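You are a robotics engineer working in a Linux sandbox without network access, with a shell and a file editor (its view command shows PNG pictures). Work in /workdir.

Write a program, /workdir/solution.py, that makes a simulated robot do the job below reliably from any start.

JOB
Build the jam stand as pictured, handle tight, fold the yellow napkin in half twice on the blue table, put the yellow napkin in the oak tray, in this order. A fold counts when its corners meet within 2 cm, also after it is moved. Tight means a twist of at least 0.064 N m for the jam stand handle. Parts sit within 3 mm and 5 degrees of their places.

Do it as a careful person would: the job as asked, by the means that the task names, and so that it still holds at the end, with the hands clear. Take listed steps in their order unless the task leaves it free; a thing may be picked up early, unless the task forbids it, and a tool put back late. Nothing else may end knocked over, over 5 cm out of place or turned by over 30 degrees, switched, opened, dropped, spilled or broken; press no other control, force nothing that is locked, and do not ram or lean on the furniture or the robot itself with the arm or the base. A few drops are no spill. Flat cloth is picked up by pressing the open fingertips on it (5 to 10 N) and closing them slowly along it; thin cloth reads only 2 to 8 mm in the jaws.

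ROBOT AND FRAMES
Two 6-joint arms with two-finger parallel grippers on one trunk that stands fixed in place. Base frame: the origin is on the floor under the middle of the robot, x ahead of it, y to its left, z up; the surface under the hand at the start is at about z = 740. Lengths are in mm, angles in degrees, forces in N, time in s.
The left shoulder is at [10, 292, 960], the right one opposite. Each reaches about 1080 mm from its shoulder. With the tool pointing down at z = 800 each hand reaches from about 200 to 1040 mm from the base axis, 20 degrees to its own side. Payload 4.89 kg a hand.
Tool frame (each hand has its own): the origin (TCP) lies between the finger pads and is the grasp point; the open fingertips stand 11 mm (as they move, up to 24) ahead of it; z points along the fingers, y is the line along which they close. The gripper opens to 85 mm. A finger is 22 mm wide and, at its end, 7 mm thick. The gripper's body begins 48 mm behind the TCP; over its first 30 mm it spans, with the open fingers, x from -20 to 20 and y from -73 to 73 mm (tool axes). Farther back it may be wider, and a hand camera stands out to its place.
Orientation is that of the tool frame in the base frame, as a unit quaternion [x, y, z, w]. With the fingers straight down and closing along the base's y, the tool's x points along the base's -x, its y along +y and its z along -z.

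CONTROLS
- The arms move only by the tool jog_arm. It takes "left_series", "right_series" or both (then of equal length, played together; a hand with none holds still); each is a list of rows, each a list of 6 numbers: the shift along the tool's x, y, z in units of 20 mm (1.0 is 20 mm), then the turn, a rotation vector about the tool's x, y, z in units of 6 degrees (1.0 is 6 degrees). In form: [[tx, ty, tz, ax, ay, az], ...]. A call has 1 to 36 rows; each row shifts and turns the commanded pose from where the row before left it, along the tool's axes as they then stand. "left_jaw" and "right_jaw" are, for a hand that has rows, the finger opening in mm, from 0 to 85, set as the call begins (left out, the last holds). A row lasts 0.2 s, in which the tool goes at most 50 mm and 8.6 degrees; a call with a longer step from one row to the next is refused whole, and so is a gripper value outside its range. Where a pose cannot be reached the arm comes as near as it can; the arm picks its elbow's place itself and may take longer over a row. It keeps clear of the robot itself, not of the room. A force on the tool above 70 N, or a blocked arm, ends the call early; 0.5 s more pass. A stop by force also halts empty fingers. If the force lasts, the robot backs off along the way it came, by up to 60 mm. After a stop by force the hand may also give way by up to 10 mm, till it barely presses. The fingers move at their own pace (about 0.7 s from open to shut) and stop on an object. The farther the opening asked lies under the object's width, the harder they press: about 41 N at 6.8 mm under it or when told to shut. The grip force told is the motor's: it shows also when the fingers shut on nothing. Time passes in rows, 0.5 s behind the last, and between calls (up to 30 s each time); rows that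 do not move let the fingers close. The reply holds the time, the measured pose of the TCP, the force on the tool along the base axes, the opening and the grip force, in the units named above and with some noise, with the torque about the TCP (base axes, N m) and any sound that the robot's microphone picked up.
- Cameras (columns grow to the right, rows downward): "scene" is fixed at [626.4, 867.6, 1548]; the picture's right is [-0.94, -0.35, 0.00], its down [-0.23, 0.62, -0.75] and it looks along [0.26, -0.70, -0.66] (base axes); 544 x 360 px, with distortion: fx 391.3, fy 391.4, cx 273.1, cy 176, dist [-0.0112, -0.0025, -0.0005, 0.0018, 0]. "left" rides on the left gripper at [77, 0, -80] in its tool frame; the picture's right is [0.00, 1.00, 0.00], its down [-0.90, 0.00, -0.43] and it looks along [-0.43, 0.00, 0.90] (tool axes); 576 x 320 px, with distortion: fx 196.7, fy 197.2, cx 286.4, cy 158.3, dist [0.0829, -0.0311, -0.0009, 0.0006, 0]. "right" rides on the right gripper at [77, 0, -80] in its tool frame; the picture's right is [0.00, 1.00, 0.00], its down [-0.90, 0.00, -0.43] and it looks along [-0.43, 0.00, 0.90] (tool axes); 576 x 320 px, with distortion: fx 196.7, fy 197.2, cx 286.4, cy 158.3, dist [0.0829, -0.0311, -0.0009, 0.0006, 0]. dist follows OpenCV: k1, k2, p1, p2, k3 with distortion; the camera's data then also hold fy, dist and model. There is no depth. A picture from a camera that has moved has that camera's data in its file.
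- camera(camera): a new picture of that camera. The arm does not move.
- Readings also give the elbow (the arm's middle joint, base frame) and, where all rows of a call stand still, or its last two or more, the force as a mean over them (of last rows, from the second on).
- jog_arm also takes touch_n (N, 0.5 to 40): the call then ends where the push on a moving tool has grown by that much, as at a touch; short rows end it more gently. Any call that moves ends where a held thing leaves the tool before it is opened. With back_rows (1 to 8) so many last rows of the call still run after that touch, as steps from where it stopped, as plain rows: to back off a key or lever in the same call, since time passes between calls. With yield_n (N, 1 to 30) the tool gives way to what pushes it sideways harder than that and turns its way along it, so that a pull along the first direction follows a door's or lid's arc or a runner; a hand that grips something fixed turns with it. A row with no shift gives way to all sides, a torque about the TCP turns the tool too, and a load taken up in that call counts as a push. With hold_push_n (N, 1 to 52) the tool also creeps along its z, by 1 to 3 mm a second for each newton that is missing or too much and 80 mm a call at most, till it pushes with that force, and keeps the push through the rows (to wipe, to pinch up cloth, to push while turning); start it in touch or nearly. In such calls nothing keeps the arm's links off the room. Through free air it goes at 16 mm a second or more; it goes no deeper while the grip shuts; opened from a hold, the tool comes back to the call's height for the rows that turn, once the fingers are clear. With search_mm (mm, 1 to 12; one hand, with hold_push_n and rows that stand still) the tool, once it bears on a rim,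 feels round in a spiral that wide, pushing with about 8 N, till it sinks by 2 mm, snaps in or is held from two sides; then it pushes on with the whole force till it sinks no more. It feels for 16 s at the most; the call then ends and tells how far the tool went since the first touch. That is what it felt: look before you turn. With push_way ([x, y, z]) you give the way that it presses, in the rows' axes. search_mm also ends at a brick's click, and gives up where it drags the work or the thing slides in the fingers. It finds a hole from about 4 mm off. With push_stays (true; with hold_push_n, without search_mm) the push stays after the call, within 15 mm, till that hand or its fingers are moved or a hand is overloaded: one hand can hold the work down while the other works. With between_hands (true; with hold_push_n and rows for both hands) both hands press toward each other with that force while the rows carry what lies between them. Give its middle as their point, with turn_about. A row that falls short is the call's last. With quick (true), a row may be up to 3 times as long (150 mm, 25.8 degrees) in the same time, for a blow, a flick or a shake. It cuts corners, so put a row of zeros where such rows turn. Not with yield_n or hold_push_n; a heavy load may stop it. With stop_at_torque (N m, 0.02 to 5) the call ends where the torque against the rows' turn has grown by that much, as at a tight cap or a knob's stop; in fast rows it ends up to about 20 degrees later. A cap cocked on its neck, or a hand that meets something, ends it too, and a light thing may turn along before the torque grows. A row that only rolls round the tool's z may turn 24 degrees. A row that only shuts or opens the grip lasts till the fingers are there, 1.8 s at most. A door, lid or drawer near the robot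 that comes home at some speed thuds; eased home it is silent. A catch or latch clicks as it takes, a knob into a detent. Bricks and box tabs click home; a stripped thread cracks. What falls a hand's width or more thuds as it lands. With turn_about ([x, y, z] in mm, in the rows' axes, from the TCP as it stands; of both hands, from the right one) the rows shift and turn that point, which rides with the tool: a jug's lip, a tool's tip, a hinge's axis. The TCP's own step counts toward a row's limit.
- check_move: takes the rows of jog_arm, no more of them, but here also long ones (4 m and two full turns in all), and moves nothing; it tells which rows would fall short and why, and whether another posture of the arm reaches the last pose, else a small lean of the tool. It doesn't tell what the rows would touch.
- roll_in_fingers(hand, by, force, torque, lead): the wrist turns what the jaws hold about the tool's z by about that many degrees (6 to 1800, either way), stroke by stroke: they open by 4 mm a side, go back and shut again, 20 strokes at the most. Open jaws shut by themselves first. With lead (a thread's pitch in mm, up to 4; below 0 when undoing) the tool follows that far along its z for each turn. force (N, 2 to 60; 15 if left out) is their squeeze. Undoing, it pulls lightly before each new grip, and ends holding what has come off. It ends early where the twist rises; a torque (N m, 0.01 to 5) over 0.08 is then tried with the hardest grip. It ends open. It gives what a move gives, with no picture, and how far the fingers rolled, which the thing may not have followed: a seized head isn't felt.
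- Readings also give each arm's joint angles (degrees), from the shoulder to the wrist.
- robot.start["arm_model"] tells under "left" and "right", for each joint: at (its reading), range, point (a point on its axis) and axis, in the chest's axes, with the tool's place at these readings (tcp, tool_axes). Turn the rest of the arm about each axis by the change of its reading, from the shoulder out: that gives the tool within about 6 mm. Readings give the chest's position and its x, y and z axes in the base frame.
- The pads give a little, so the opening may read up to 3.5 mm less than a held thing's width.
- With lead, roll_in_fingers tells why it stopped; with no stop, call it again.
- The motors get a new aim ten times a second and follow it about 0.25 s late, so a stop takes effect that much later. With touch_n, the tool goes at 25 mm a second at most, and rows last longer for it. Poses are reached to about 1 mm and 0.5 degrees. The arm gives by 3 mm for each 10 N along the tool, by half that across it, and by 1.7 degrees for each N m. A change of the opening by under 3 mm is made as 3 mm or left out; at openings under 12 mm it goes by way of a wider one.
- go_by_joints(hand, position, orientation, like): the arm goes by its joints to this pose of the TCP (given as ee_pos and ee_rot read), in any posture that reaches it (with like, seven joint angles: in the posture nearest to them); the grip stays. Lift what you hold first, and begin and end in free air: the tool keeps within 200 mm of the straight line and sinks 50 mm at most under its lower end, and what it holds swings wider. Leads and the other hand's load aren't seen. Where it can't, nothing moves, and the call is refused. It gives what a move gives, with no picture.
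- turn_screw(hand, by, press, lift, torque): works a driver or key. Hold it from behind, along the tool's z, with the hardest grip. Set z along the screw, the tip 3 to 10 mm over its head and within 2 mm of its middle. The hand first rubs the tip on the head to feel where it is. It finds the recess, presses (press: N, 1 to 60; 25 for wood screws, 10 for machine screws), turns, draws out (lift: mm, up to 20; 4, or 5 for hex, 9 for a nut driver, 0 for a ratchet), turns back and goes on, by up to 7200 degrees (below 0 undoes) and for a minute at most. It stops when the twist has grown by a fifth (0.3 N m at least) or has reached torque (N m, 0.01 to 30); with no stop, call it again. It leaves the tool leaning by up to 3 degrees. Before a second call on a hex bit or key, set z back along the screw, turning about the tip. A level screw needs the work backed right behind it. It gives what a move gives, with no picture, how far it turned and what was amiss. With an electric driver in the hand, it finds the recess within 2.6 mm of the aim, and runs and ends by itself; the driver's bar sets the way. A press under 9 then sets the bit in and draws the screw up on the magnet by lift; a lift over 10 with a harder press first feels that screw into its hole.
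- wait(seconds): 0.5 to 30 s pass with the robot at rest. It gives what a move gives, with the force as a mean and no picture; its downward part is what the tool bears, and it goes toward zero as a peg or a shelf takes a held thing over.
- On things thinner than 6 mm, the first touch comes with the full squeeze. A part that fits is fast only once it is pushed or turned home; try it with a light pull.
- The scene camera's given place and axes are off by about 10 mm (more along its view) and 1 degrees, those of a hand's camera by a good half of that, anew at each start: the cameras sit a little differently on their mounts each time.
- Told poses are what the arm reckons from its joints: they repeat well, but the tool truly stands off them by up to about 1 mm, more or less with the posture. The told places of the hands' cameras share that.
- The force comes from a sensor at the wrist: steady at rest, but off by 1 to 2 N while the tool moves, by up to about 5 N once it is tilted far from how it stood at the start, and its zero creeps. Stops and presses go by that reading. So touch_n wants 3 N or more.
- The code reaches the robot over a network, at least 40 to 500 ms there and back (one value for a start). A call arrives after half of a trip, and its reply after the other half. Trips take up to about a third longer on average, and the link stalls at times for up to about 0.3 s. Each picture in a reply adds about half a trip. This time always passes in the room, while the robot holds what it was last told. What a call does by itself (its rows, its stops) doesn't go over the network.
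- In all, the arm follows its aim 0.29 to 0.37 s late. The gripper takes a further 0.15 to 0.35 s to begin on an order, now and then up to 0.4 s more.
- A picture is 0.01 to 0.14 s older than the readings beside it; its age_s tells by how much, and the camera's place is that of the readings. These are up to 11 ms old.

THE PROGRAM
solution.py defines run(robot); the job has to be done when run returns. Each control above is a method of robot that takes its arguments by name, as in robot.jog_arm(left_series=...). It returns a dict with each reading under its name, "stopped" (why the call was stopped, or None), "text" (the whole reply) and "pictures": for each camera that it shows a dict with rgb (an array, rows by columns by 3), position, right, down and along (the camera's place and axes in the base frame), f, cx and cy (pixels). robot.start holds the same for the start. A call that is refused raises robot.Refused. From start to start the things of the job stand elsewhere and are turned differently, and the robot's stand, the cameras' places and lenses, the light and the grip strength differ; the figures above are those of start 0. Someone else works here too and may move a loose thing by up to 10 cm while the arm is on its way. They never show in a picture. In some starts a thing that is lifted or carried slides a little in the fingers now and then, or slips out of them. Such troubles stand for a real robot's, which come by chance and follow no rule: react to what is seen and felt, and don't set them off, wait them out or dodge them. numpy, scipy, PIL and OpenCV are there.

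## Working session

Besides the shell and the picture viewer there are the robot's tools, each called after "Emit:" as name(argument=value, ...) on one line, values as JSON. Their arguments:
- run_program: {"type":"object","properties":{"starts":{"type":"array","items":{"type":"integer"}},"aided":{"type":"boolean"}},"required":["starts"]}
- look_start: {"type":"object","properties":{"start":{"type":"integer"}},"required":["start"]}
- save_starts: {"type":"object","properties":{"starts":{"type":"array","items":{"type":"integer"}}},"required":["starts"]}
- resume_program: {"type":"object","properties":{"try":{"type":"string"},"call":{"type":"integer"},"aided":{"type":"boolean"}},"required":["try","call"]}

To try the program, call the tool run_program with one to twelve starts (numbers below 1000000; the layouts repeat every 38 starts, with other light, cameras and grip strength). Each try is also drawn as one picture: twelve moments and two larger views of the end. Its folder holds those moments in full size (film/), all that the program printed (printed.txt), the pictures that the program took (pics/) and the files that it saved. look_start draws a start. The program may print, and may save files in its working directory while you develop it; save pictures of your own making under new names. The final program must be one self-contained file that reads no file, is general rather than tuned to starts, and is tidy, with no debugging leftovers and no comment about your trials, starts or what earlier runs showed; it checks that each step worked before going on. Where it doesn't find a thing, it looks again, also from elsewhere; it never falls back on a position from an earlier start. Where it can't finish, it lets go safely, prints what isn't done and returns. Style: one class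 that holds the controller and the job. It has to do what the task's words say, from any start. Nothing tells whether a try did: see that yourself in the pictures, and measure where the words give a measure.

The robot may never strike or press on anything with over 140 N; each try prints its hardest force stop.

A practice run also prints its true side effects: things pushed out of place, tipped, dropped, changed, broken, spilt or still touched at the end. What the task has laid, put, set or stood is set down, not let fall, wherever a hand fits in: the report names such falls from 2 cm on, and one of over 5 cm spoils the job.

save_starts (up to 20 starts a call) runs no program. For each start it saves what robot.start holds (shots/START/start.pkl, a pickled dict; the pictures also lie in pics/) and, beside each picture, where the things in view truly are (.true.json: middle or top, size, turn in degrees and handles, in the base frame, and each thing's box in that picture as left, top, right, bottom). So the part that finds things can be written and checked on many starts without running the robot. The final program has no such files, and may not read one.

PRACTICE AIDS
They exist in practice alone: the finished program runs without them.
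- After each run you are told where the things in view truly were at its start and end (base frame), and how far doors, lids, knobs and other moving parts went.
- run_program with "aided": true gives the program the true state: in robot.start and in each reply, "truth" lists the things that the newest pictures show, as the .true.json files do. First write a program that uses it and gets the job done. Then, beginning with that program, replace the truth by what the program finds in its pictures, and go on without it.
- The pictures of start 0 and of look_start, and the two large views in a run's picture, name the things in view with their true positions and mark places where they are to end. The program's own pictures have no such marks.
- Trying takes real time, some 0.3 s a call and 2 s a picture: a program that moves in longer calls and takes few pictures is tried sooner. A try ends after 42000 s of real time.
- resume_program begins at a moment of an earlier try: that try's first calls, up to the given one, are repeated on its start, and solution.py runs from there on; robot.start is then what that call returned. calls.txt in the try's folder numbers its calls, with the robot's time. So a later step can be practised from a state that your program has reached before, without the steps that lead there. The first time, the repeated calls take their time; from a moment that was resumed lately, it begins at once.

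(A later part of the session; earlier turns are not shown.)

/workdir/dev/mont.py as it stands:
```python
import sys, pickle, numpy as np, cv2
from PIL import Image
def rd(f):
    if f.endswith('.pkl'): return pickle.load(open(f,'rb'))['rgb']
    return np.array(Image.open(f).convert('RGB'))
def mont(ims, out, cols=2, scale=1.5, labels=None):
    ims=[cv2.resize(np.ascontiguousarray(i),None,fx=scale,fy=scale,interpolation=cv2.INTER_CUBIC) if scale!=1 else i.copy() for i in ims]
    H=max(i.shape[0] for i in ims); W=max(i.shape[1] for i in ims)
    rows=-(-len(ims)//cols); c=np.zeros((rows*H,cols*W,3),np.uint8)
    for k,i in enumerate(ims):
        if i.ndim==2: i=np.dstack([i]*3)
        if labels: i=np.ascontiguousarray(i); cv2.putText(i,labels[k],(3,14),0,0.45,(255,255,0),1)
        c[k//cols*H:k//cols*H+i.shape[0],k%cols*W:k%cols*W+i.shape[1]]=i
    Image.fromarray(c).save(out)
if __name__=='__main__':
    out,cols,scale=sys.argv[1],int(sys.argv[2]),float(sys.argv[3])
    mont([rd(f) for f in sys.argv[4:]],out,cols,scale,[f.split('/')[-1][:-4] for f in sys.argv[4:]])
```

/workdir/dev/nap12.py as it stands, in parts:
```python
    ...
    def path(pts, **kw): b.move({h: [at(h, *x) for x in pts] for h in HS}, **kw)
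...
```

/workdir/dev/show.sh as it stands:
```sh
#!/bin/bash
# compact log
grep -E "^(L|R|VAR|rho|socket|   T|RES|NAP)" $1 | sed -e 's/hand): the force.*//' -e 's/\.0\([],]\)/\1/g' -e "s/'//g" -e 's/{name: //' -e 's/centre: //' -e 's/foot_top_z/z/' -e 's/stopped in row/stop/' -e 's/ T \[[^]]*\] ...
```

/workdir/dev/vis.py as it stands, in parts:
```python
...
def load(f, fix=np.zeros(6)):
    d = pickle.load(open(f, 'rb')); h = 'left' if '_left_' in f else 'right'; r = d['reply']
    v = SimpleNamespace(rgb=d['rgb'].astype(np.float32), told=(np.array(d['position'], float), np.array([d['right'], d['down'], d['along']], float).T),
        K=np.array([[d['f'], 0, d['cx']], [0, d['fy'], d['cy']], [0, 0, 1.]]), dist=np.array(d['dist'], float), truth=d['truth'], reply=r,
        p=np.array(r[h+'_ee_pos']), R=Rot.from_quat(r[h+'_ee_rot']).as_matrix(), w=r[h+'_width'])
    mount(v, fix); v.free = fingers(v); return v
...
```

View /workdir/view/a.png

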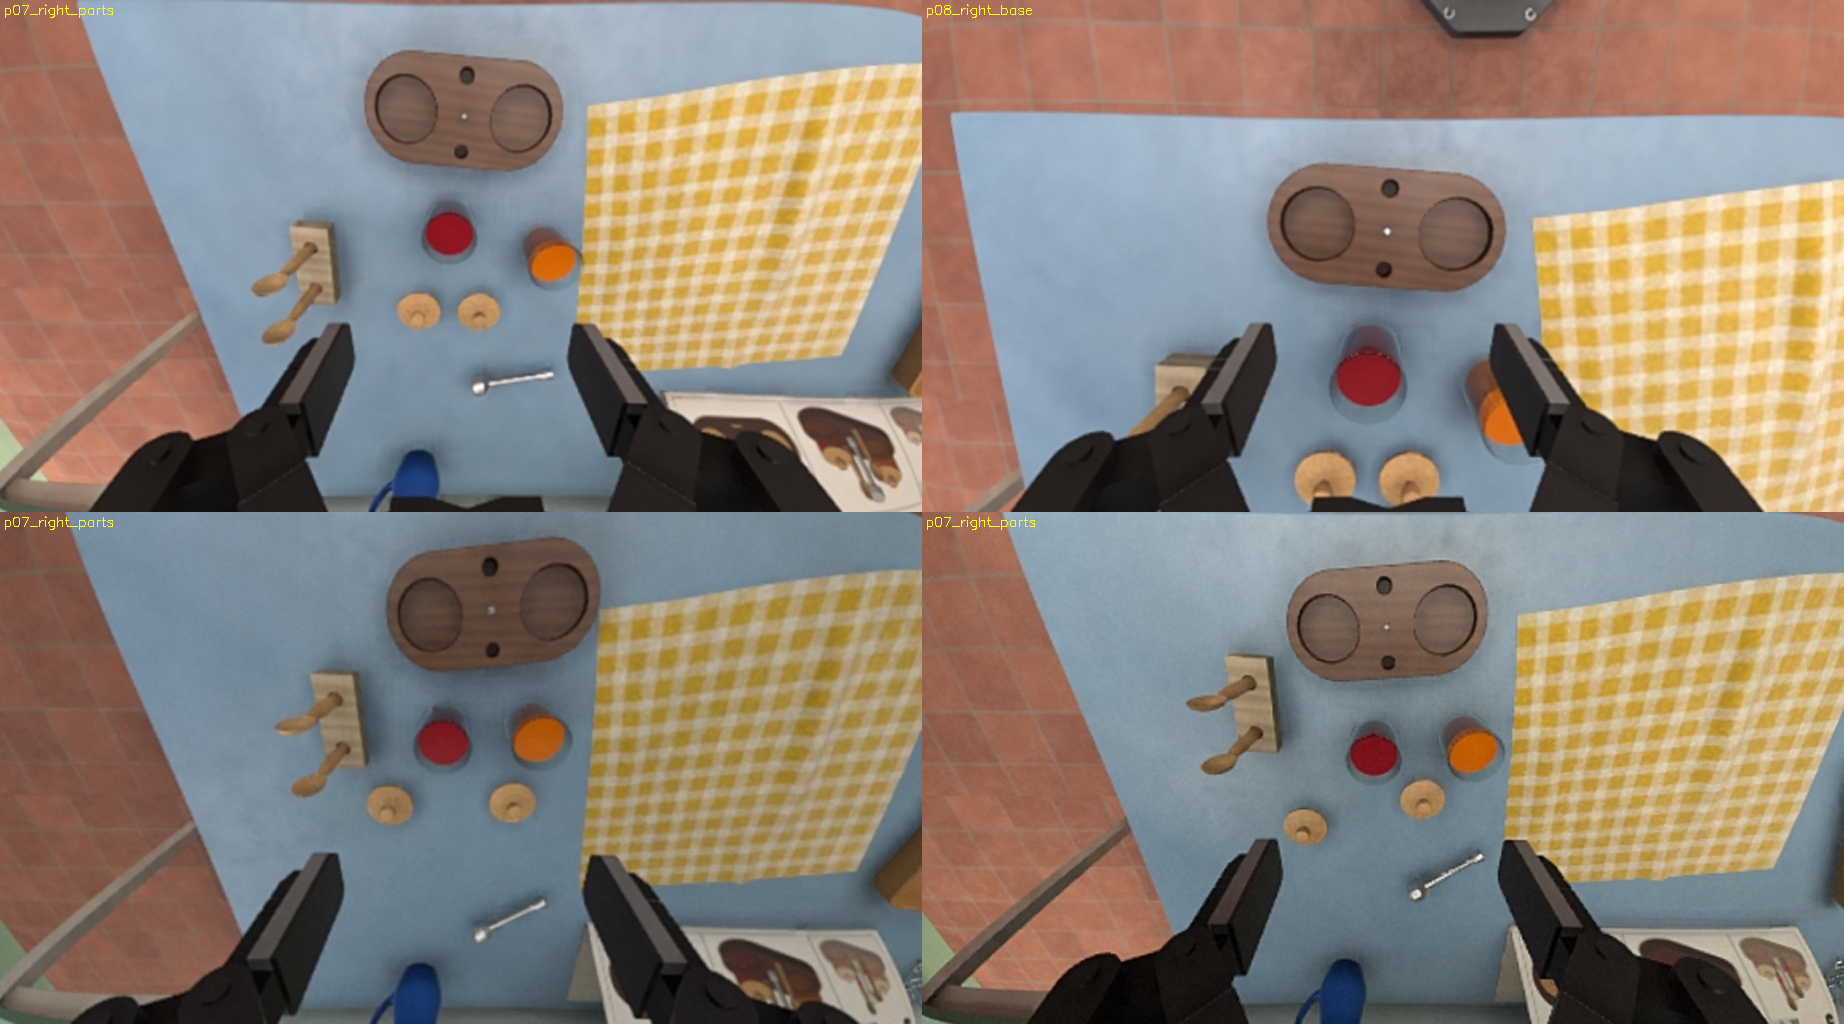

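```bash
cd /workdir && d=runs/009_start0; python3 dev/mont.py view/a.png 3 1.1 $d/p0[3-9]*.pkl $d/p1[0-7]*.pkl;  python3 dev/mont.py view/b.png 3 1.1 $d/p19*.pkl $d/p2*.pkl $d/p3*.pkl; bash dev/show.sh $d/log.txt 170 | head -120
```

```text
VAR (10, 1, 1.0)
R  err [-0.1  0.   0.3] 0.3 t 2.4 [719.9, -300, 960.3] F [-0.1, -0.2, 0.5] w 85.2 0.1  
L  err [-0.3 -0.4  0.8] 0.3 t 2.4 [829.7, 139.6, 960.8] F [0.3, -0.2, -1.3] w 85.2 0.1  
   T base, [686, -294, 755], yaw: -94, tilt: 0, z: [740, 771]}
   T marmalade pot, [827, -198, 770], yaw: -97, tilt: 0, z: [740, 800]}
   T jam pot lid, [920, -272, 754], yaw: -82, tilt: 0, z: [740, 769]}
   T raspberry jam pot, [796, -308, 770], yaw: -99, tilt: 0, z: [740, 800]}
   T jam pot lid, [918, -349, 754], yaw: -91, tilt: 0, z: [740, 769]}
   T jam spoon, [822, -463, 804], yaw: -94, tilt: 0, z: [746, 862]}
   T jam spoon, [874, -467, 804], yaw: -94, tilt: 0, z: [746, 862]}
   T handle, [1033, -222, 751], yaw: -166, tilt: 87, z: [728, 774]}
rho 18 depth 4.390638993597356 [  0.3  82.5  14.1 112.4  79.2  75.7]
R  err [0.1 0.5 0.2] 0.1 t 6.3 [1006.3, -251.9, 895.4] F [-0.7, -0.8, 0.9] w 85.2 0.1  
R  err [ 0.1  0.4 -0.2] 0.2 t 8.0 [1019.6, -242.6, 807.7] F [-0.4, -0.3, 1] w 85.2 0.0  
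R  err [0.3 0.2 0.1] 0.2 t 10.3 [1028.9, -236.3, 775.9] F [-0.6, -0.5, 0.8] w 20.4 0.0  
R touch err [-1.1 -0.5  2.6] 0.2 t 12.0 [1030.4, -234.9, 768] F [-0.8, -0.7, 1.8] w 20.4 0.1 stop 4 (right 
R grip err [0.3 0.2 0.1] 0.2 t 13.8 [1030.7, -234.7, 768.1] F [-0.77, -0.65, 1.07] w 9.9 40.4  
   T handle, [1033, -221, 752], yaw: -162, tilt: 87, z: [729, 775]}
socket [66.7  0.2 29.2] [-1.  -0.  -0.2]
R  err [ 0.6  0.2 -0.1] 0.0 t 15.7 [1028.6, -236.4, 807.5] F [0.1, -0.4, -0.3] w 9.9 40.8  
R  err [1.3 0.6 0. ] 0.3 t 21.1 [669.4, -295.7, 854] F [-2.37, -3.81, 0.87] w 9.9 40.4  
   T handle, [687, -294, 841], yaw: -57, tilt: 0, z: [783, 899]}
R  err [1.3 0.7 0.3] 0.3 t 22.4 [669.4, -295.5, 845.3] F [-2.2, -3.5, 1.5] w 9.9 41.0  
R search err [  1.6   0.2 -11.4] 2.4 t 40.6 [669.1, -295.4, 834.6] F [-3.32, -3.61, 8.61] w 9.6 40.6  [went: [0.1, -0.1, -0.7]]
   T base, [684, -293, 756], yaw: -85, tilt: 1, z: [740, 772]}
   T handle, [685, -293, 823], yaw: -67, tilt: 1, z: [765, 881]}
R open err [-0.9  0.7  0.9] 0.2 t 43.8 [668.8, -295.4, 834.5] F [-2.27, -3.78, 1.18] w 30.3 0.0  
   T base, [684, -293, 755], yaw: -85, tilt: 0, z: [740, 771]}
   T handle, [684, -293, 823], yaw: -67, tilt: 0, z: [765, 881]}
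R  err [ 0.  -2.5 -0.7] 1.2 t 45.5 [620.7, -302.9, 841.5] F [-2.2, -4, 1] w 30.3 0.1  
R  err [-0.1 -2.3 -0.8] 1.2 t 47.7 [620.7, -302.7, 841.5] F [-2.07, -4.11, 1.21] w 85.2 0.0  
R  err [ 1.  -1.3 -1.5] 1.2 t 51.6 [687, -295.3, 939.5] F [0.6, 0.4, 0] w 85.2 0.1  
L  err [-16.4  36.6 127.3] 17.3 t 58.6 [663, -182.6, 914.3] F [-0.5, -0.4, -1] w 0.0 33.1  [left hand out of reach, approached as far as the arm can: row 30 (row 30: join
L touch err [-4.3  5.2 27.6] 0.1 t 69.8 [675.1, -214, 779.6] F [-0.2, -1, -0.5] w 0.0 33.1 stop 12 (left 
L stay err [ 0.7 -1.7 -4. ] 0.7 t 71.2 [675, -215.3, 778.4] F [-0.3, -1.07, 8.73] w 0.0 33.7  
R  err [-0.2 -1.8 -1.3] 1.2 t 72.8 [685.8, -295.8, 871.7] F [0.5, -0.2, 0.5] w 45.3 0.0  
R roll t 103.5 [684.5, -293.3, 872.6] F [0.8, 0.05, -0.02] w 41.1 0.1  [fingers rolled: 360.0, strokes: 4]
   T base, [685, -293, 755], yaw: -85, tilt: 0, z: [740, 771]}
   T handle, [685, -293, 822], yaw: -68, tilt: 0, z: [764, 879]}
R roll t 165.7 [684.2, -293.4, 871.4] F [0.92, -0.41, -0.13] w 40.8 0.0 the twist at the wrist rose to the torque asked for [fingers rolled: 691.0, strokes: 7]
   T handle, [684, -293, 820], yaw: -40, tilt: 0, z: [762, 878]}
R  err [0.4 0.1 0.2] 0.4 t 167.7 [686.4, -293.9, 961.2] F [0.7, 0.1, 0.2] w 50.1 0.1  
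L  err [-2.9  0.5 -6.4] 0.3 t 172.4 [597.1, 100.5, 943.6] F [0.1, 0.3, -0.5] w 0.0 33.0  
R  err [ 0.7  0.  -0.2] 0.5 t 174.4 [686.7, -294, 960.8] F [0.81, -0.25, 0.18] w 84.9 0.0  
   T base, [684, -290, 755], yaw: -84, tilt: 0, z: [740, 771]}
   T handle, [684, -290, 820], yaw: -39, tilt: 0, z: [762, 878]}
R  err [ 0.5  0.3 -0.2] 0.3 t 177.9 [827.5, -197.7, 929.8] F [0, -0.2, -0.3] w 84.9 0.1  
R  err [ 0.4  0.3 -0.4] 0.4 t 180.2 [827.4, -197.7, 796.6] F [0.8, -0.1, 0.4] w 72.0 0.0  
R grip err [ 0.4  0.3 -0.4] 0.4 t 182.2 [827.4, -197.7, 796.6] F [1.02, 0.13, 0.52] w 55.5 41.4  
R  err [ 0.2 -0.  -0.8] 0.4 t 186.0 [678.7, -237.3, 820.2] F [1.18, -0.07, -1.65] w 55.5 40.8  
   T marmalade pot, [679, -237, 794], yaw: -97, tilt: 0, z: [764, 824]}
R search err [ -0.7  -0.5 -11.4] 0.4 t 190.8 [677.8, -237.8, 809.6] F [-1.47, 0.76, 4.88] w 55.5 40.4 stop 3 (right hand): it sank and bears again, or is held fro [went: 
R open err [0. 0. 0.] 0.4 t 192.6 [677.8, -237.8, 809.6] F [0.89, -0.15, 0.89] w 68.4 0.0  
   T marmalade pot, [679, -238, 783], yaw: -97, tilt: 0, z: [753, 813]}
R  err [ 0.3  0.3 -0.4] 0.3 t 194.1 [678.1, -237.5, 859.2] F [0.9, -0.6, 0] w 68.4 0.1  
R  err [-56.7  34.2  -0.7] 89.5 t 197.7 [739.3, -273.8, 929.3] F [0.6, -0.2, 0.1] w 85.2 0.2  [right hand out of reach, approached as far as the arm can: row 14 (row 14: 
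R  err [-56.2  33.5 132.3] 89.4 t 199.7 [739.8, -274.5, 929.3] F [0.3, 0.2, 0.1] w 72.3 0.0  [right hand out of reach, approached as far as the arm can: row 1 (row 1: joi
R grip err [0. 0. 0.] 0.0 t 201.5 [739.8, -274.5, 929.3] F [0.31, 0.15, 0.2] w 45.3 0.1  
R  err [ 49.6  66.5 107.2] 89.4 t 202.5 [739.1, -276.2, 928.2] F [0.6, -0.4, 0.1] w 45.3 0.0  [right hand out of reach, approached as far as the arm can: row 1 (row 1: jo
R search err [ -0.1   0.9 -80. ] 0.0 t 215.6 [739, -275.3, 848.2] F [0.85, -0.46, 0.59] w 45.3 0.1  
R open err [0.  0.  0.1] 0.5 t 217.4 [739, -275.3, 848.3] F [0.86, -0.58, 0.58] w 68.4 0.1  
R  err [0.2 0.  0.4] 0.5 t 218.9 [739.2, -275.3, 898.6] F [0.8, -0.1, -0.1] w 68.4 0.0  
R  err [ 0.1 -0.3 -0.3] 0.5 t 220.1 [684.1, -290.3, 929.7] F [1, -0.6, -0.4] w 68.4 0.0  
R  err [-229.2   56.4    0. ] 87.9 t 222.2 [688.8, -292.6, 930] F [0.6, -0.6, -0.2] w 85.2 0.1  [right hand out of reach, approached as far as the arm can: row 2 (row 2: 
R  err [-227.7   55.1  150.2] 87.9 t 224.1 [690.3, -293.9, 929.2] F [0.6, -0.2, 0.1] w 35.7 0.0  [right hand out of reach, approached as far as the arm can: row 1 (row 1:
R grip err [0. 0. 0.] 0.0 t 226.2 [690.3, -293.9, 929.2] F [0.53, -0.16, 0.22] w 5.1 0.1  
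R  err [-104.4   13.7   86.2] 87.4 t 227.2 [691.6, -294.3, 929.2] F [0.5, -0.1, 0.1] w 5.1 0.2  [right hand out of reach, approached as far as the arm can: row 1 (row 1: 
R search err [  6.8   1.7 -29.9] 0.7 t 246.7 [698, -292.4, 901.7] F [-0.1, -1.24, 7.69] w 4.8 0.9  [right hand out of reach, approached as far as the arm can: row 3 (row 
R open err [-0.3  0.3  2.2] 0.6 t 249.2 [698.1, -292.3, 901.5] F [0.86, -0.47, -0.21] w 32.1 0.0  
R  err [ 0.6 -0.5 -0.9] 0.6 t 250.7 [699, -293.1, 948.4] F [0.5, -0.4, -0.7] w 32.1 0.1  
R  err [ 0.3  0.9 -3.3] 0.4 t 254.1 [920.3, -271.1, 926.7] F [0.2, -0.1, -0.1] w 85.2 0.0  
R  err [-1.7 -0.8  0.7] 0.5 t 256.6 [918.3, -272.8, 779.7] F [0.9, -0.4, 0.9] w 35.7 0.0  
R grip err [-1.8 -0.9  0.8] 0.4 t 258.4 [918.2, -272.9, 779.8] F [0.63, -0.2, 0.89] w 18.0 41.0  
R  err [-0.3 -0.3  2.9] 0.4 t 262.8 [678.7, -237.3, 858.9] F [0.77, -0.2, -0.09] w 18.0 41.1  
   T jam pot lid, [679, -236, 834], yaw: -82, tilt: 0, z: [819, 848]}
R search err [ -2.9  -0.9 -14.9] 1.6 t 281.3 [676.6, -238.5, 843.7] F [0.13, -0.69, 7.56] w 17.1 40.7  [went: [-2.2, -1.1, -3.1]]
R open err [ 0.4 -0.7  2.5] 0.2 t 283.5 [676.5, -238.6, 843.6] F [0.88, -0.76, 0.47] w 32.1 0.1  
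   T jam pot lid, [677, -238, 821], yaw: -65, tilt: 0, z: [807, 836]}
R  err [-0.4  1.2 -0.7] 0.8 t 285.0 [675.7, -236.7, 890.4] F [0.4, -0.6, -0.6] w 32.1 0.0  
R  err [-0.5  1.1 -4.7] 0.7 t 288.0 [821.5, -461.9, 925.3] F [0.5, -0.3, 0] w 85.2 0.0  
R  err [0.  0.2 0.8] 0.7 t 290.6 [822, -462.8, 852.8] F [0.1, -0.5, 0.3] w 40.8 0.0  
R grip err [0.1 0.2 1. ] 0.7 t 293.2 [822.1, -462.8, 853] F [0.32, -0.13, 0.56] w 23.7 39.8  
R  err [-0.6  0.4  3.1] 0.5 t 297.2 [715.2, -286.3, 873.1] F [0.79, -0.51, 0.28] w 23.7 39.7  
   T jam spoon, [716, -286, 824], yaw: -84, tilt: 1, z: [766, 883]}
   T spoon block, [848, -465, 751], yaw: -94, tilt: 0, z: [740, 762]}
R search err [ -3.4   0.  -26.6] 0.5 t 316.3 [712, -286.8, 848.8] F [0.35, -0.6, 7.52] w 23.7 39.8  [went: [-3.3, -0.4, -3.9]]
R open err [ 0.1 -0.4  2.3] 0.5 t 318.6 [711.9, -286.7, 848.8] F [0.35, -0.58, 0.5] w 36.0 0.1  
   T jam spoon, [717, -287, 804], yaw: -82, tilt: 0, z: [746, 862]}
R  err [-0.1  0.6 -1.2] 0.6 t 320.0 [711.7, -285.7, 895.3] F [0.4, -0.5, -0.1] w 36.0 0.1  
R  err [ 0.4  0.5 -4.1] 0.8 t 322.4 [874.4, -466.5, 925.9] F [0, 0, 0.3] w 85.2 0.1  
R  err [-0.5  0.8  0.2] 0.7 t 325.0 [873.5, -466.2, 852.2] F [0.4, -0.2, 0] w 39.9 0.0  
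R grip err [-0.5  0.8  0.4] 0.7 t 327.6 [873.5, -466.2, 852.4] F [0.42, -0.23, -0.01] w 23.7 39.3  
R  err [-0.7 -0.1  3.7] 0.5 t 332.3 [651.5, -293.4, 873.7] F [0.69, -0.57, 0] w 23.7 39.2  
   T jam spoon, [652, -294, 825], yaw: -84, tilt: 1, z: [767, 884]}
R search err [  0.2   0.1 -26.9] 0.5 t 351.4 [651.8, -293.3, 848.7] F [0.22, -0.92, 7.35] w 23.7 39.1  [went: [0, 0.1, -3.7]]
R open err [-0.2 -0.1  2. ] 0.5 t 353.6 [651.5, -293.4, 848.8] F [0.02, -0.54, -0.06] w 36.0 0.0  
   T jam spoon, [654, -295, 804], yaw: -83, tilt: 0, z: [746, 862]}
R  err [-0.7 -0.3 -1.7] 0.7 t 355.1 [651, -293.6, 895.1] F [0.5, -1, -0.6] w 36.0 0.1  
R  err [-0.5 -0.5 -0.2] 0.5 t 357.1 [583.5, -290.5, 899.8] F [0, -1.4, 0.4] w 85.2 0.1  
   T base, [685, -291, 755], yaw: -83, tilt: 0, z: [740, 771]}
   T marmalade pot, [678, -238, 783], yaw: -85, tilt: 0, z: [753, 813]}
   T jam spoon, [654, -294, 804], yaw: -83, tilt: 0, z: [746, 862]}
   T handle, [685, -291, 820], yaw: -38, tilt: 0, z: [762, 878]}
```

View /workdir/view/a.png

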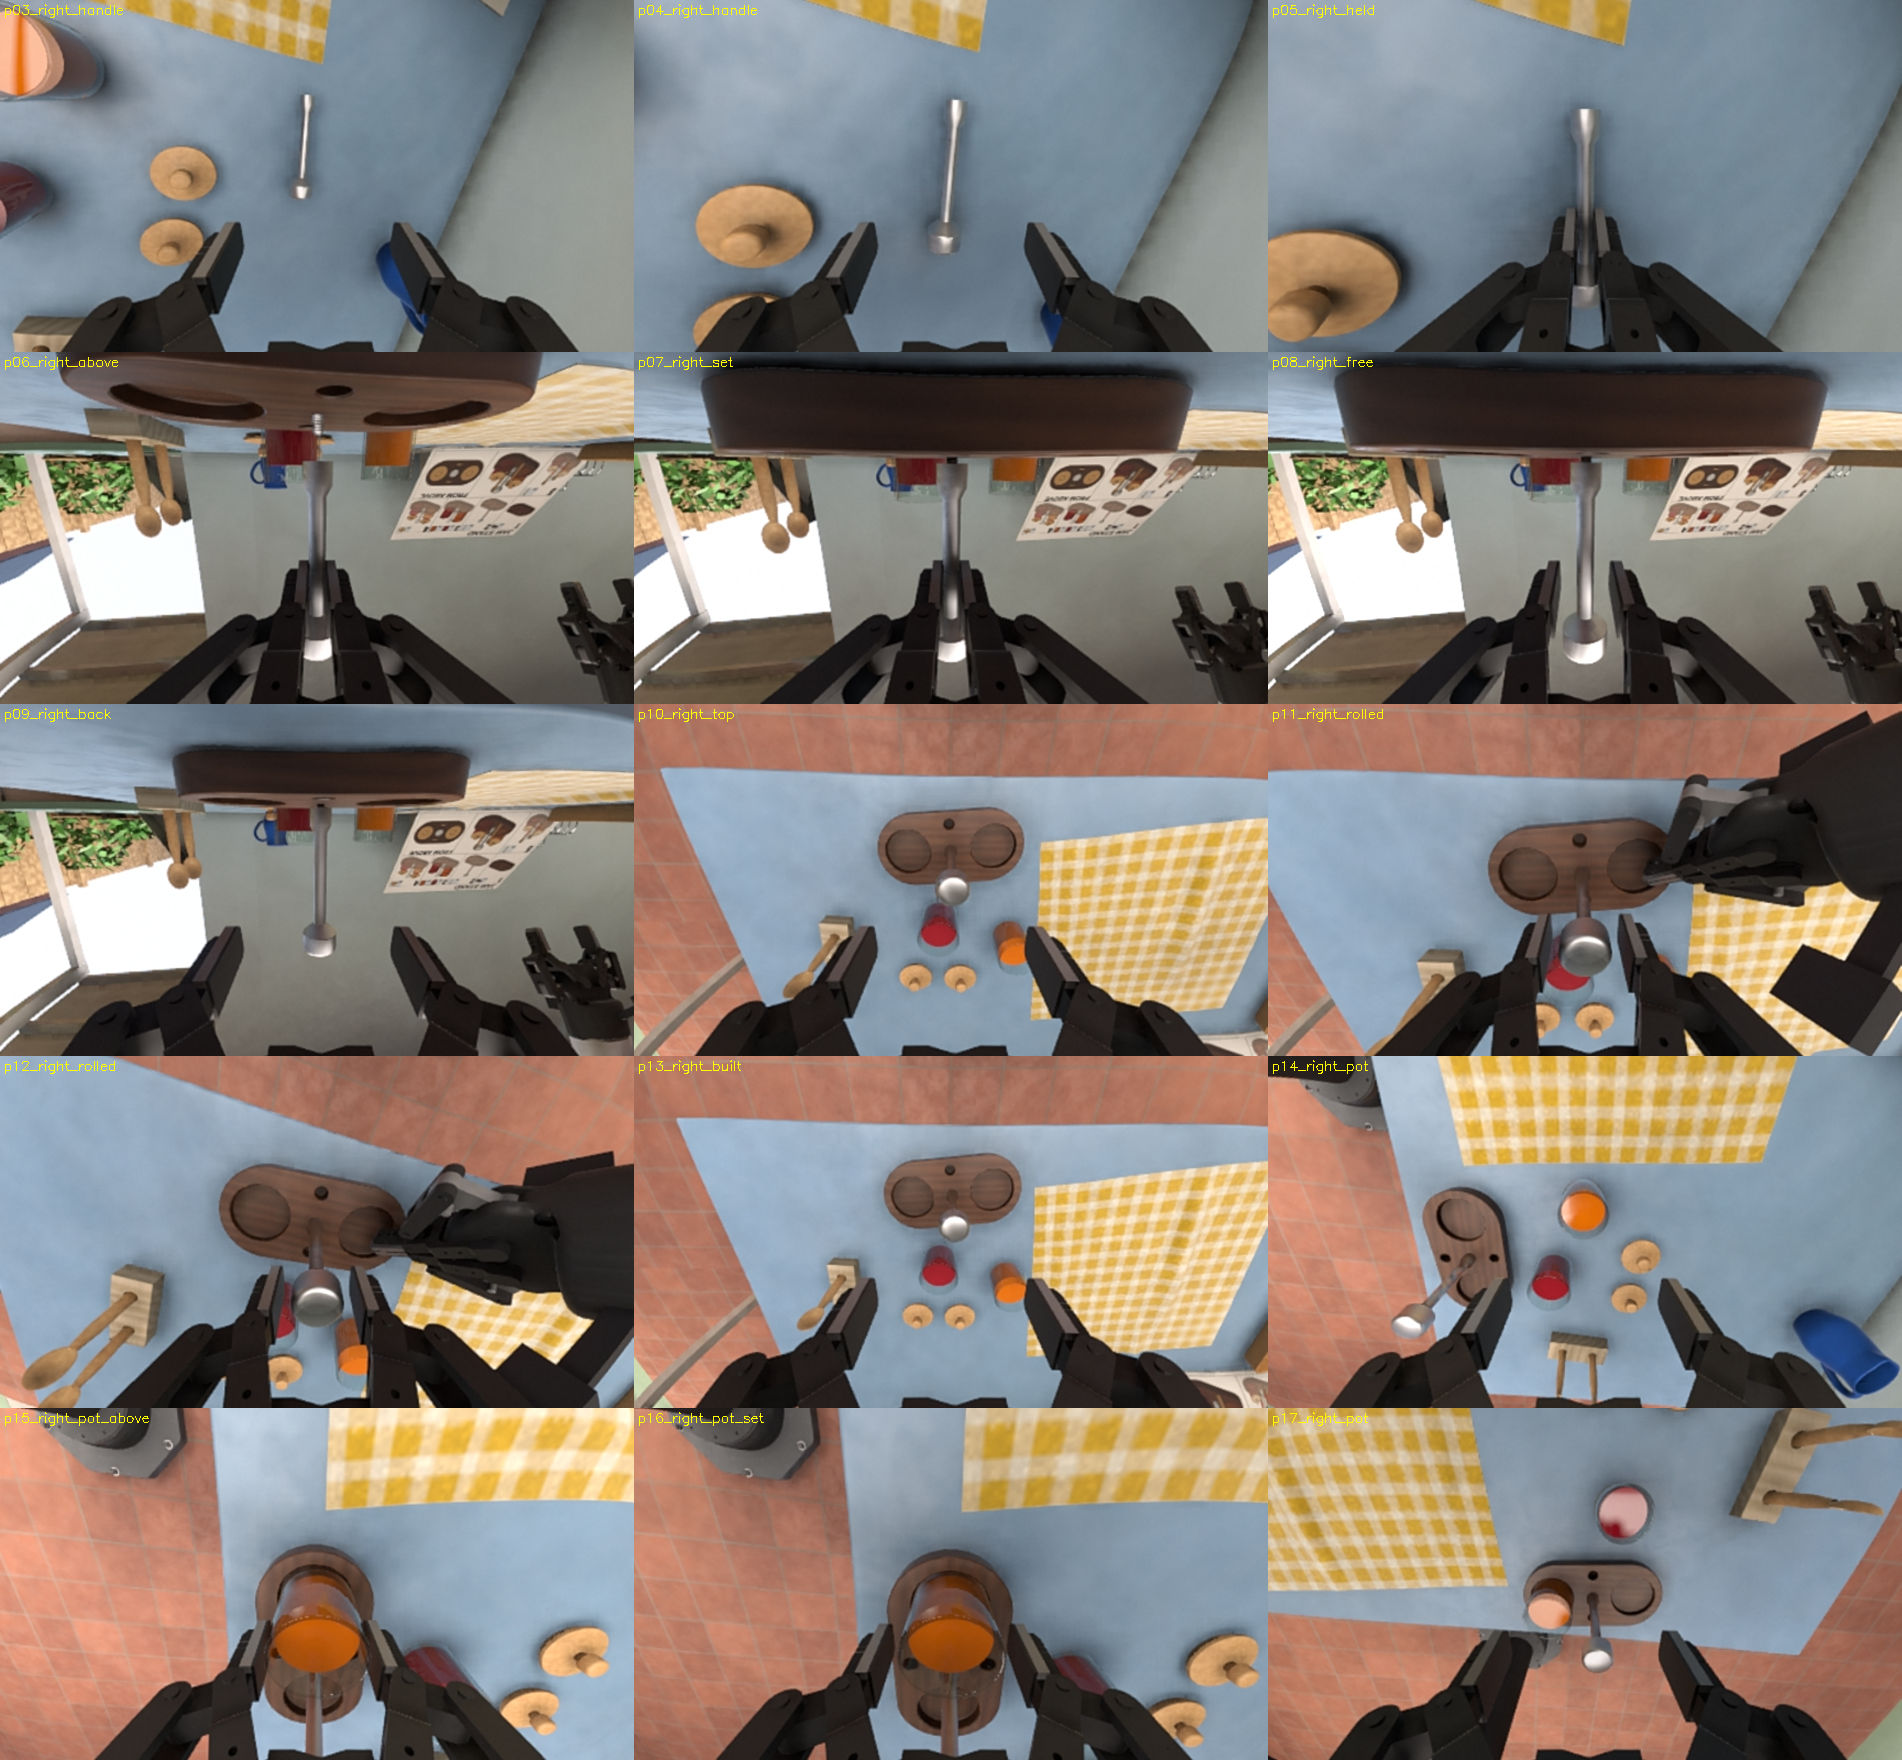

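View /workdir/view/b.png

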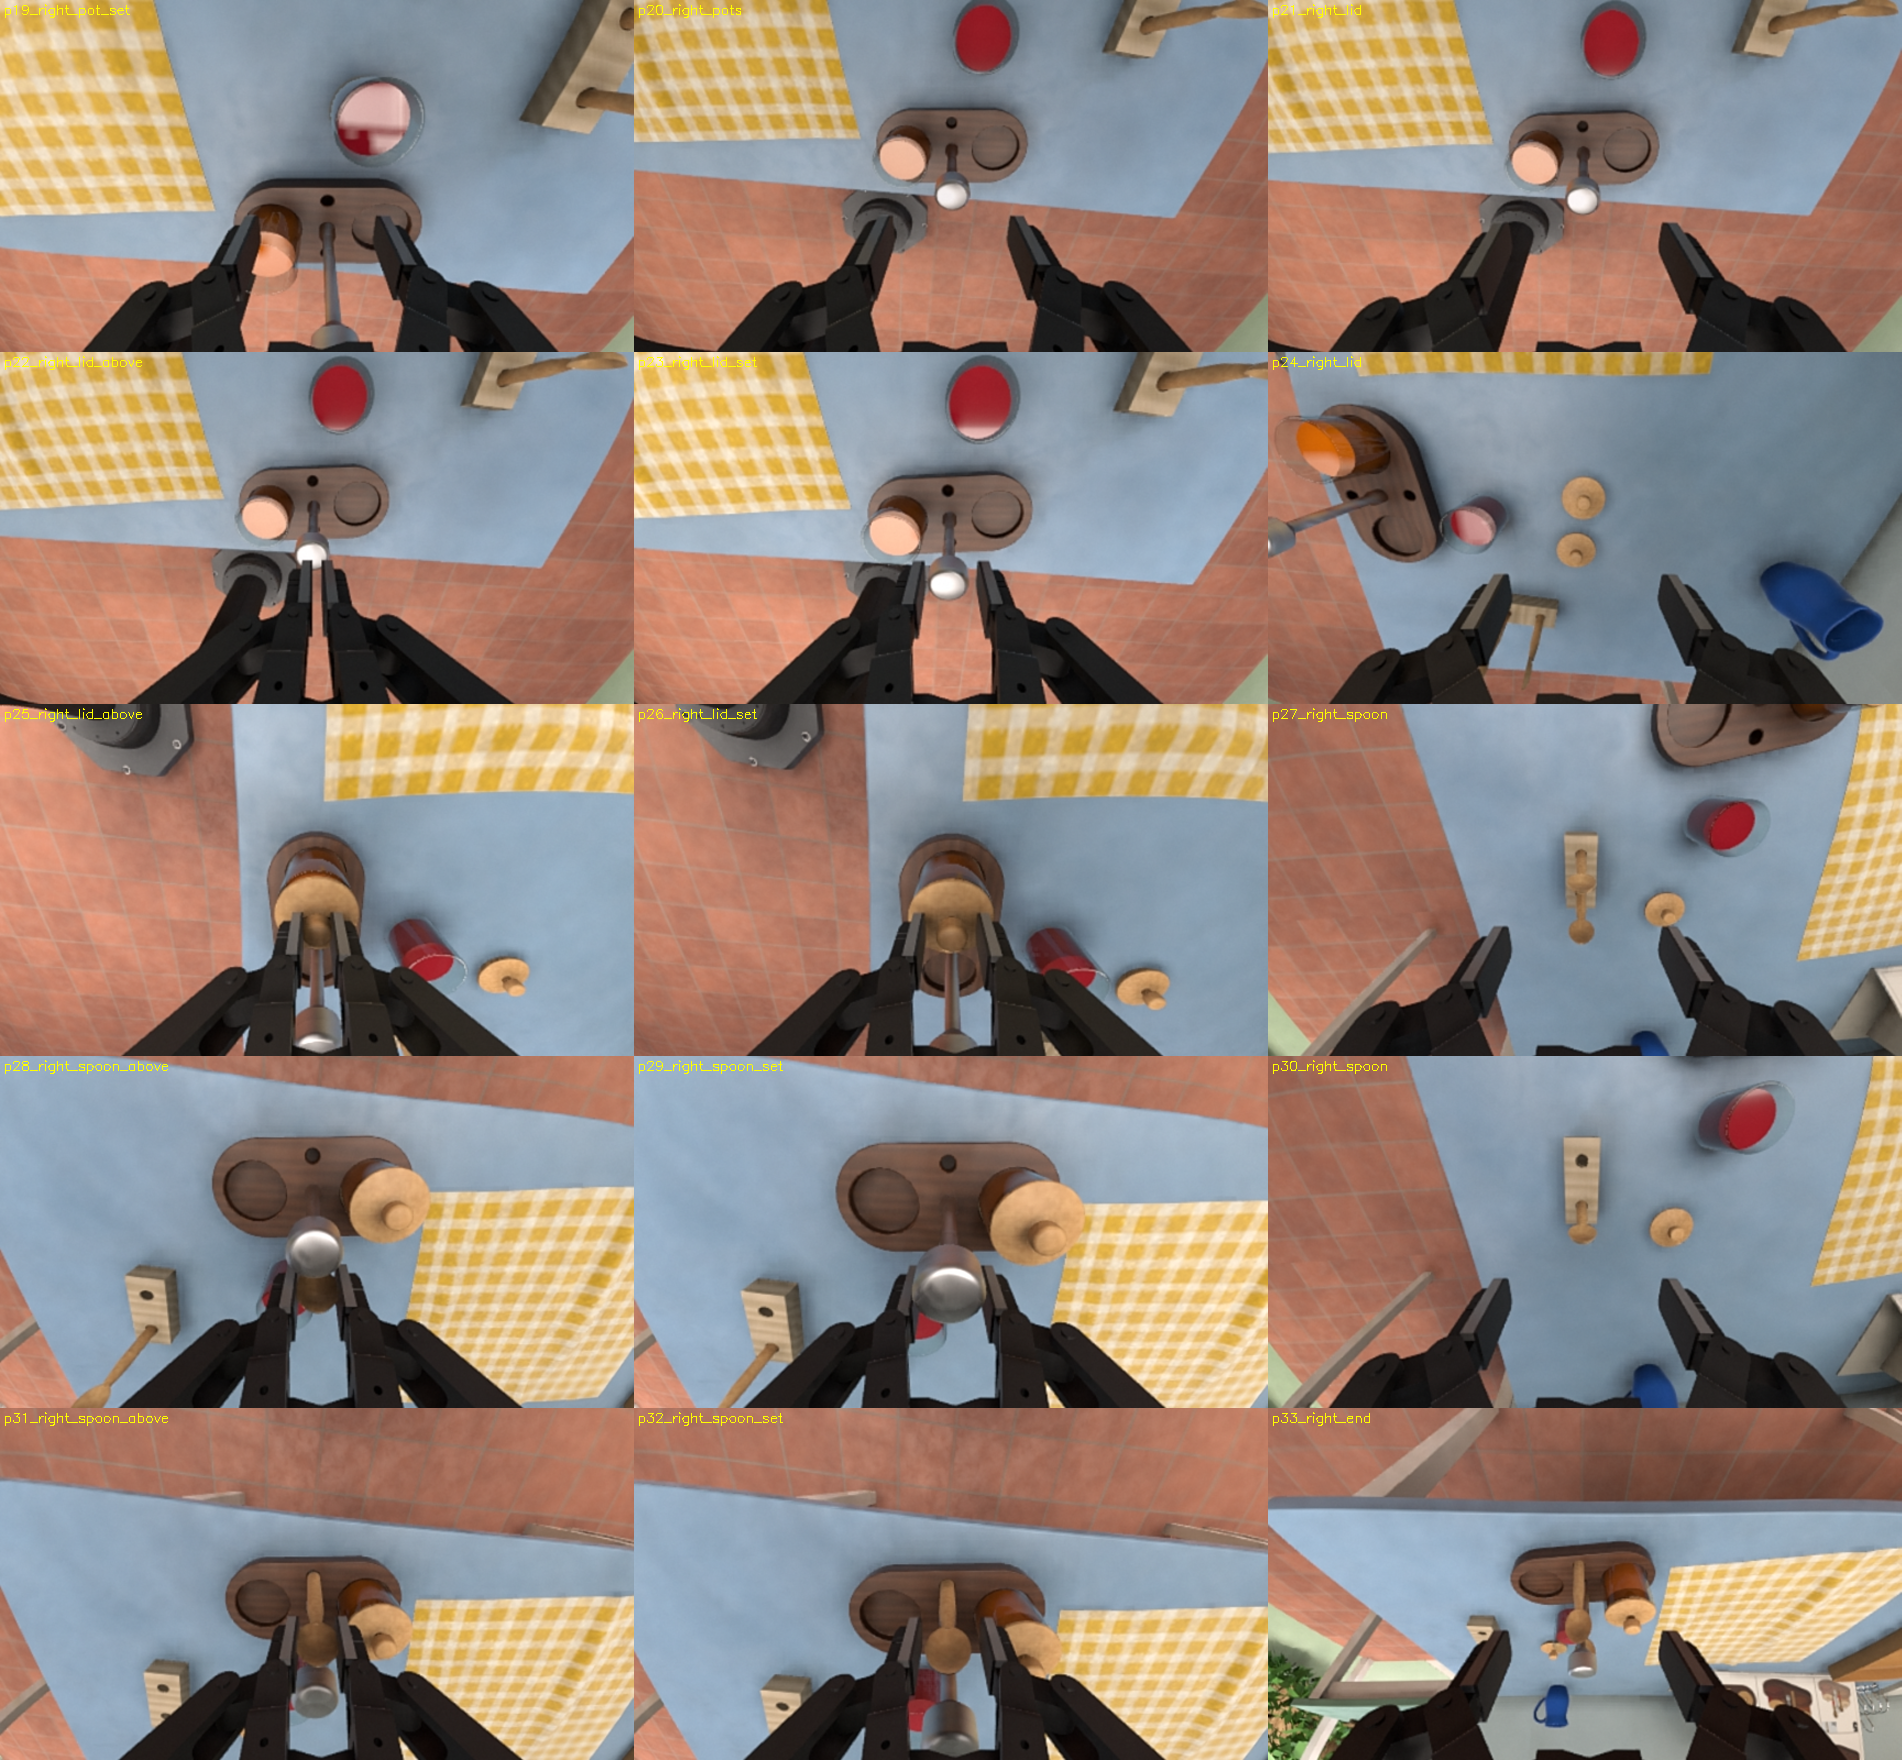

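```bash
cd /workdir && for s in 2 11 14 24; do echo == $s; bash dev/show.sh runs/009_start$s/log.txt 150 | grep -E "VAR|rho|base|handle|touch|down|roll|grip" | head -24; done; python3 - <<'E'
import pickle, numpy as np, cv2, sys
sys.path.insert(0,'dev'); from mont import mont
ims=[]
for s in range(38):
    st=pickle.load(open(f'shots/{s}/start.pkl','rb')); d=st['pictures']['scene']
    Y,Zz=np.meshgrid(np.linspace(330,-130,300),np.linspace(1,0,190)); 
    P=np.dstack([1090+Zz*170,Y,740+Zz*260]); v=P-d['position']; z=v@d['along']
    u=np.dstack([d['cx']+d['f']*(v@d['right'])/z,d['cy']+d['f']*(v@d['down'])/z]).astype(np.float32)
    ims.append(cv2.remap(d['rgb'],u,None,cv2.INTER_CUBIC))
mont(ims,'view/a.png',6,1,[str(s) for s in range(38)])
E
```

```text
== 2
VAR (-15, 1, 1.0)
   T base, [679, -274, 755], yaw: -85, tilt: 0, z: [740, 771]}
   T handle, [1080, -227, 751], yaw: -142, tilt: 87, z: [728, 774]}
rho 27 depth -0.3240238058381026 [  2.8  86.5  13.5 132.4  90.   57.7]
R touch err [-0.4 -0.3  2.4] 0.3 t 12.8 [1075.4, -235.7, 770.3] F [-0.8, -0.5, 2.3] w 19.6 0.1  
R grip err [-0.6 -0.   1.3] 0.3 t 14.6 [1075.2, -235.4, 769.2] F [-0.08, 0.2, 1.91] w 9.6 43.7  
   T handle, [1080, -227, 752], yaw: -138, tilt: 87, z: [728, 775]}
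   T handle, [706, -270, 916], yaw: -68, tilt: 8, z: [856, 976]}
   T handle, [706, -269, 908], yaw: -68, tilt: 9, z: [848, 968]}
   T handle, [783, -257, 751], yaw: -99, tilt: 87, z: [728, 774]}
R grip err [-0.7  0.3  0.2] 0.2 t 53.2 [788.3, -223.7, 797.2] F [-0.02, 0.07, 0.56] w 55.6 43.5  
R grip err [ 0.   0.  -0.9] 0.0 t 87.0 [733.9, -272.7, 928.1] F [0.18, 0.05, 0.13] w 45.2 0.0  
R grip err [0. 0. 0.] 0.0 t 112.0 [682, -277, 929.3] F [-0.1, 0.16, 0.25] w 4.8 0.2  
R grip err [ 0.3 -0.9  0.3] 0.4 t 137.6 [887.3, -236.9, 779.3] F [0.27, 0.04, 0.21] w 17.6 43.8  
R grip err [ 0.9  0.4 -1.3] 0.3 t 171.1 [757.9, -423.6, 850.7] F [-0.11, 0.28, 0.53] w 23.6 32.3  
R grip err [-0.5  1.3 -1.1] 0.3 t 203.2 [808.5, -422.7, 850.9] F [0.19, 0.03, 0.55] w 23.6 37.7  
   T base, [663, -274, 755], yaw: -102, tilt: 0, z: [740, 771]}
   T handle, [783, -254, 751], yaw: -102, tilt: 86, z: [729, 773]}
== 11
VAR (20, 2, 1.25)
   T base, [690, -272, 755], yaw: -93, tilt: 0, z: [740, 771]}
   T handle, [952, -220, 751], yaw: -175, tilt: 87, z: [728, 774]}
rho 0 depth 7.748897252154646 [-1.2 75.  24.7 97.9 73.4 83.6]
R touch err [-0.1 -0.5  4.2] 0.1 t 12.2 [953.1, -233.7, 766.6] F [0.7, -1.1, 0.1] w 20.3 0.2 stop 4 (right 
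R grip err [0.  0.  0.3] 0.1 t 13.9 [953.1, -233.7, 766.9] F [0.53, -0.68, 0.42] w 9.6 33.9  
   T handle, [952, -219, 751], yaw: -171, tilt: 87, z: [728, 775]}
   T handle, [689, -272, 840], yaw: -35, tilt: 0, z: [782, 898]}
R down err [0.  0.8 9. ] 0.3 t 24.7 [675.4, -273.2, 838.9] F [1.5, -3.6, 1.5] w 9.6 34.5 stop 7 (right 
   T base, [690, -272, 756], yaw: -93, tilt: 0, z: [740, 771]}
   T handle, [689, -272, 823], yaw: -35, tilt: 0, z: [765, 881]}
   T handle, [690, -272, 823], yaw: -35, tilt: 0, z: [765, 881]}
L touch err [-2.6  7.4 33.6] 0.1 t 51.2 [679.7, -189.7, 785.6] F [-0.8, 0.9, 1.2] w 0.0 27.4 stop 12 (left 
R roll t 84.5 [689.9, -271.7, 873.5] F [0.39, -0.49, -0.61] w 41.2 0.1  [fingers rolled: 360.0, strokes: 4]
   T handle, [690, -272, 822], yaw: -36, tilt: 0, z: [764, 880]}
R roll t 145.7 [689.6, -271.1, 873.4] F [-0.13, 0.26, -0.44] w 41.2 0.1 the twist at the wrist rose to the torque asked for [fingers rolled: 718.0, st
   T base, [687, -270, 755], yaw: -96, tilt: 0, z: [740, 771]}
   T handle, [687, -270, 820], yaw: -38, tilt: 0, z: [762, 877]}
   T base, [685, -268, 755], yaw: -95, tilt: 0, z: [740, 771]}
   T handle, [685, -268, 820], yaw: -36, tilt: 0, z: [762, 878]}
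R grip err [ 0.3 -0.4 -0.3] 0.5 t 161.5 [802.3, -249.4, 796.7] F [-0.21, -0.05, -0.4] w 56.0 33.3  
R grip err [0. 0. 0.] 0.0 t 193.5 [735.6, -265.6, 927.9] F [-0.63, -0.17, 0.34] w 45.2 0.0  
R grip err [0. 0. 0.] 0.0 t 217.1 [687.2, -270, 929.8] F [0.39, -0.33, -0.02] w 4.3 0.0  
R grip err [-0.7  2.4 -0.1] 0.6 t 248.7 [878.3, -258.6, 778.9] F [-0.15, -0.97, 0.02] w 18.0 33.8  
== 14
VAR (5, 1, 1.0)
   T base, [679, -344, 755], yaw: -82, tilt: 0, z: [740, 771]}
   T handle, [1070, -228, 751], yaw: -163, tilt: 87, z: [728, 774]}
rho 28 depth 2.720030485451336 [  0.2  84.8  14.3 125.4  80.3  73.5]
R touch err [-0.  -0.3  1. ] 0.2 t 13.5 [1065.8, -240.6, 767] F [-1.3, 0, -0.7] w 19.9 0.0 stop 4 (right 
R grip err [0.2 0.1 0.2] 0.2 t 15.4 [1066, -240.5, 767.2] F [-0.91, 0.21, -0.8] w 9.8 43.9  
   T handle, [1072, -228, 752], yaw: -160, tilt: 87, z: [729, 775]}
   T handle, [681, -343, 842], yaw: -73, tilt: 0, z: [784, 900]}
   T base, [679, -344, 756], yaw: -82, tilt: 0, z: [740, 771]}
   T handle, [679, -344, 823], yaw: -71, tilt: 0, z: [765, 881]}
   T base, [678, -344, 755], yaw: -82, tilt: 0, z: [740, 771]}
   T handle, [678, -344, 823], yaw: -71, tilt: 0, z: [765, 881]}
L touch err [-2.5  5.2 29.5] 0.2 t 59.2 [657, -264.4, 781.5] F [1.5, -1.4, -0.4] w 0.0 33.1 stop 12 (left 
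R roll t 92.2 [677.6, -343.2, 872.2] F [-0.29, -0.43, -0.39] w 41.0 0.0  [fingers rolled: 360.0, strokes: 4]
   T base, [678, -342, 758], yaw: -82, tilt: 2, z: [739, 777]}
   T handle, [678, -339, 824], yaw: -41, tilt: 2, z: [766, 883]}
R roll t 152.6 [678, -341.8, 868.9] F [0.47, -0.25, -0.76] w 41.0 0.1 the twist at the wrist rose to the torque asked for [fingers rolled: 724.0, stro
   T base, [677, -341, 756], yaw: -83, tilt: 0, z: [740, 772]}
   T handle, [677, -341, 820], yaw: -64, tilt: 0, z: [762, 878]}
   T base, [677, -338, 755], yaw: -82, tilt: 0, z: [740, 771]}
   T handle, [677, -338, 820], yaw: -63, tilt: 0, z: [762, 878]}
R grip err [-0.5  0.7 -0.3] 0.5 t 170.4 [792.5, -216.3, 796.7] F [-0.14, -0.54, -0.35] w 56.2 44.1  
R grip err [0. 0. 0.] 0.0 t 197.9 [760.4, -287.6, 929.8] F [-0.57, -0.32, -0.31] w 44.9 0.0  
R grip err [0.  0.  0.1] 0.0 t 224.8 [693.4, -339.6, 929.6] F [-0.44, -0.9, -1.04] w 4.3 0.0  
== 24
VAR (15, 0, 1.0)
   T base, [676, -272, 755], yaw: -89, tilt: 0, z: [740, 771]}
   T handle, [1067, -205, 751], yaw: 175, tilt: 87, z: [728, 774]}
rho 25 depth 1.6280115852988795 [   1.7   84.3   14.9  125.    80.9 -265.3]
R touch err [ 0.1 -0.1  1.7] 0.2 t 12.1 [1058.3, -218.4, 769.8] F [-2, -1.8, 3.5] w 19.7 0.1  
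R grip err [-0.4 -0.3  1.4] 0.2 t 13.9 [1058.4, -218.2, 768.4] F [-0.78, -1.29, 2.49] w 9.7 34.5  
   T handle, [1067, -205, 752], yaw: 179, tilt: 87, z: [728, 775]}
   T handle, [675, -272, 842], yaw: -67, tilt: 0, z: [784, 900]}
R down err [0.9 0.2 7. ] 0.1 t 25.3 [658.6, -273.8, 837.1] F [-0.7, -4.3, 1.1] w 9.7 33.8 stop 9 (right 
   T base, [676, -272, 756], yaw: -88, tilt: 0, z: [740, 771]}
   T handle, [676, -272, 823], yaw: -67, tilt: 0, z: [765, 881]}
   T base, [676, -272, 755], yaw: -88, tilt: 0, z: [740, 771]}
R roll t 67.5 [675.1, -272.7, 873.5] F [-0.42, -0.16, -0.01] w 41.3 0.0  [fingers rolled: 360.0, strokes: 4]
   T base, [675, -272, 755], yaw: -90, tilt: 0, z: [740, 771]}
   T handle, [675, -272, 822], yaw: -67, tilt: 0, z: [764, 880]}
R roll t 128.5 [676.8, -272.5, 872.2] F [-0.62, -0.1, -0.79] w 41.3 0.1 the twist at the wrist rose to the torque asked for [fingers rolled: 710.0, st
   T base, [677, -272, 755], yaw: -101, tilt: 0, z: [740, 771]}
   T handle, [677, -272, 820], yaw: -72, tilt: 0, z: [762, 878]}
R grip err [ 0.1 -0.1  0.2] 0.2 t 140.3 [817.1, -197.1, 797.2] F [-0.5, 0.22, 0.36] w 55.9 33.0  
R grip err [0.  0.  0.1] 0.0 t 173.1 [719.7, -262, 929.6] F [-0.45, 0.4, -0.39] w 45.1 0.1  
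R grip err [0. 0. 0.] 0.0 t 197.7 [681, -276.3, 929.5] F [-0.26, 0.6, 0.09] w 5.7 0.0  
R grip err [-1.5  0.5 -2.1] 0.3 t 229.2 [918.5, -273.5, 776.9] F [-0.46, 0.37, 0.33] w 17.6 34.0  
R grip err [-1.1  0.3 -2.5] 0.3 t 264.6 [799.9, -456.7, 849.5] F [0.11, 0.11, 0.33] w 23.5 31.1  
R grip err [-0.1  0.   0.2] 0.3 t 297.0 [851.8, -469.4, 849.2] F [-0.22, 0.22, 0.18] w 23.5 31.8  
```

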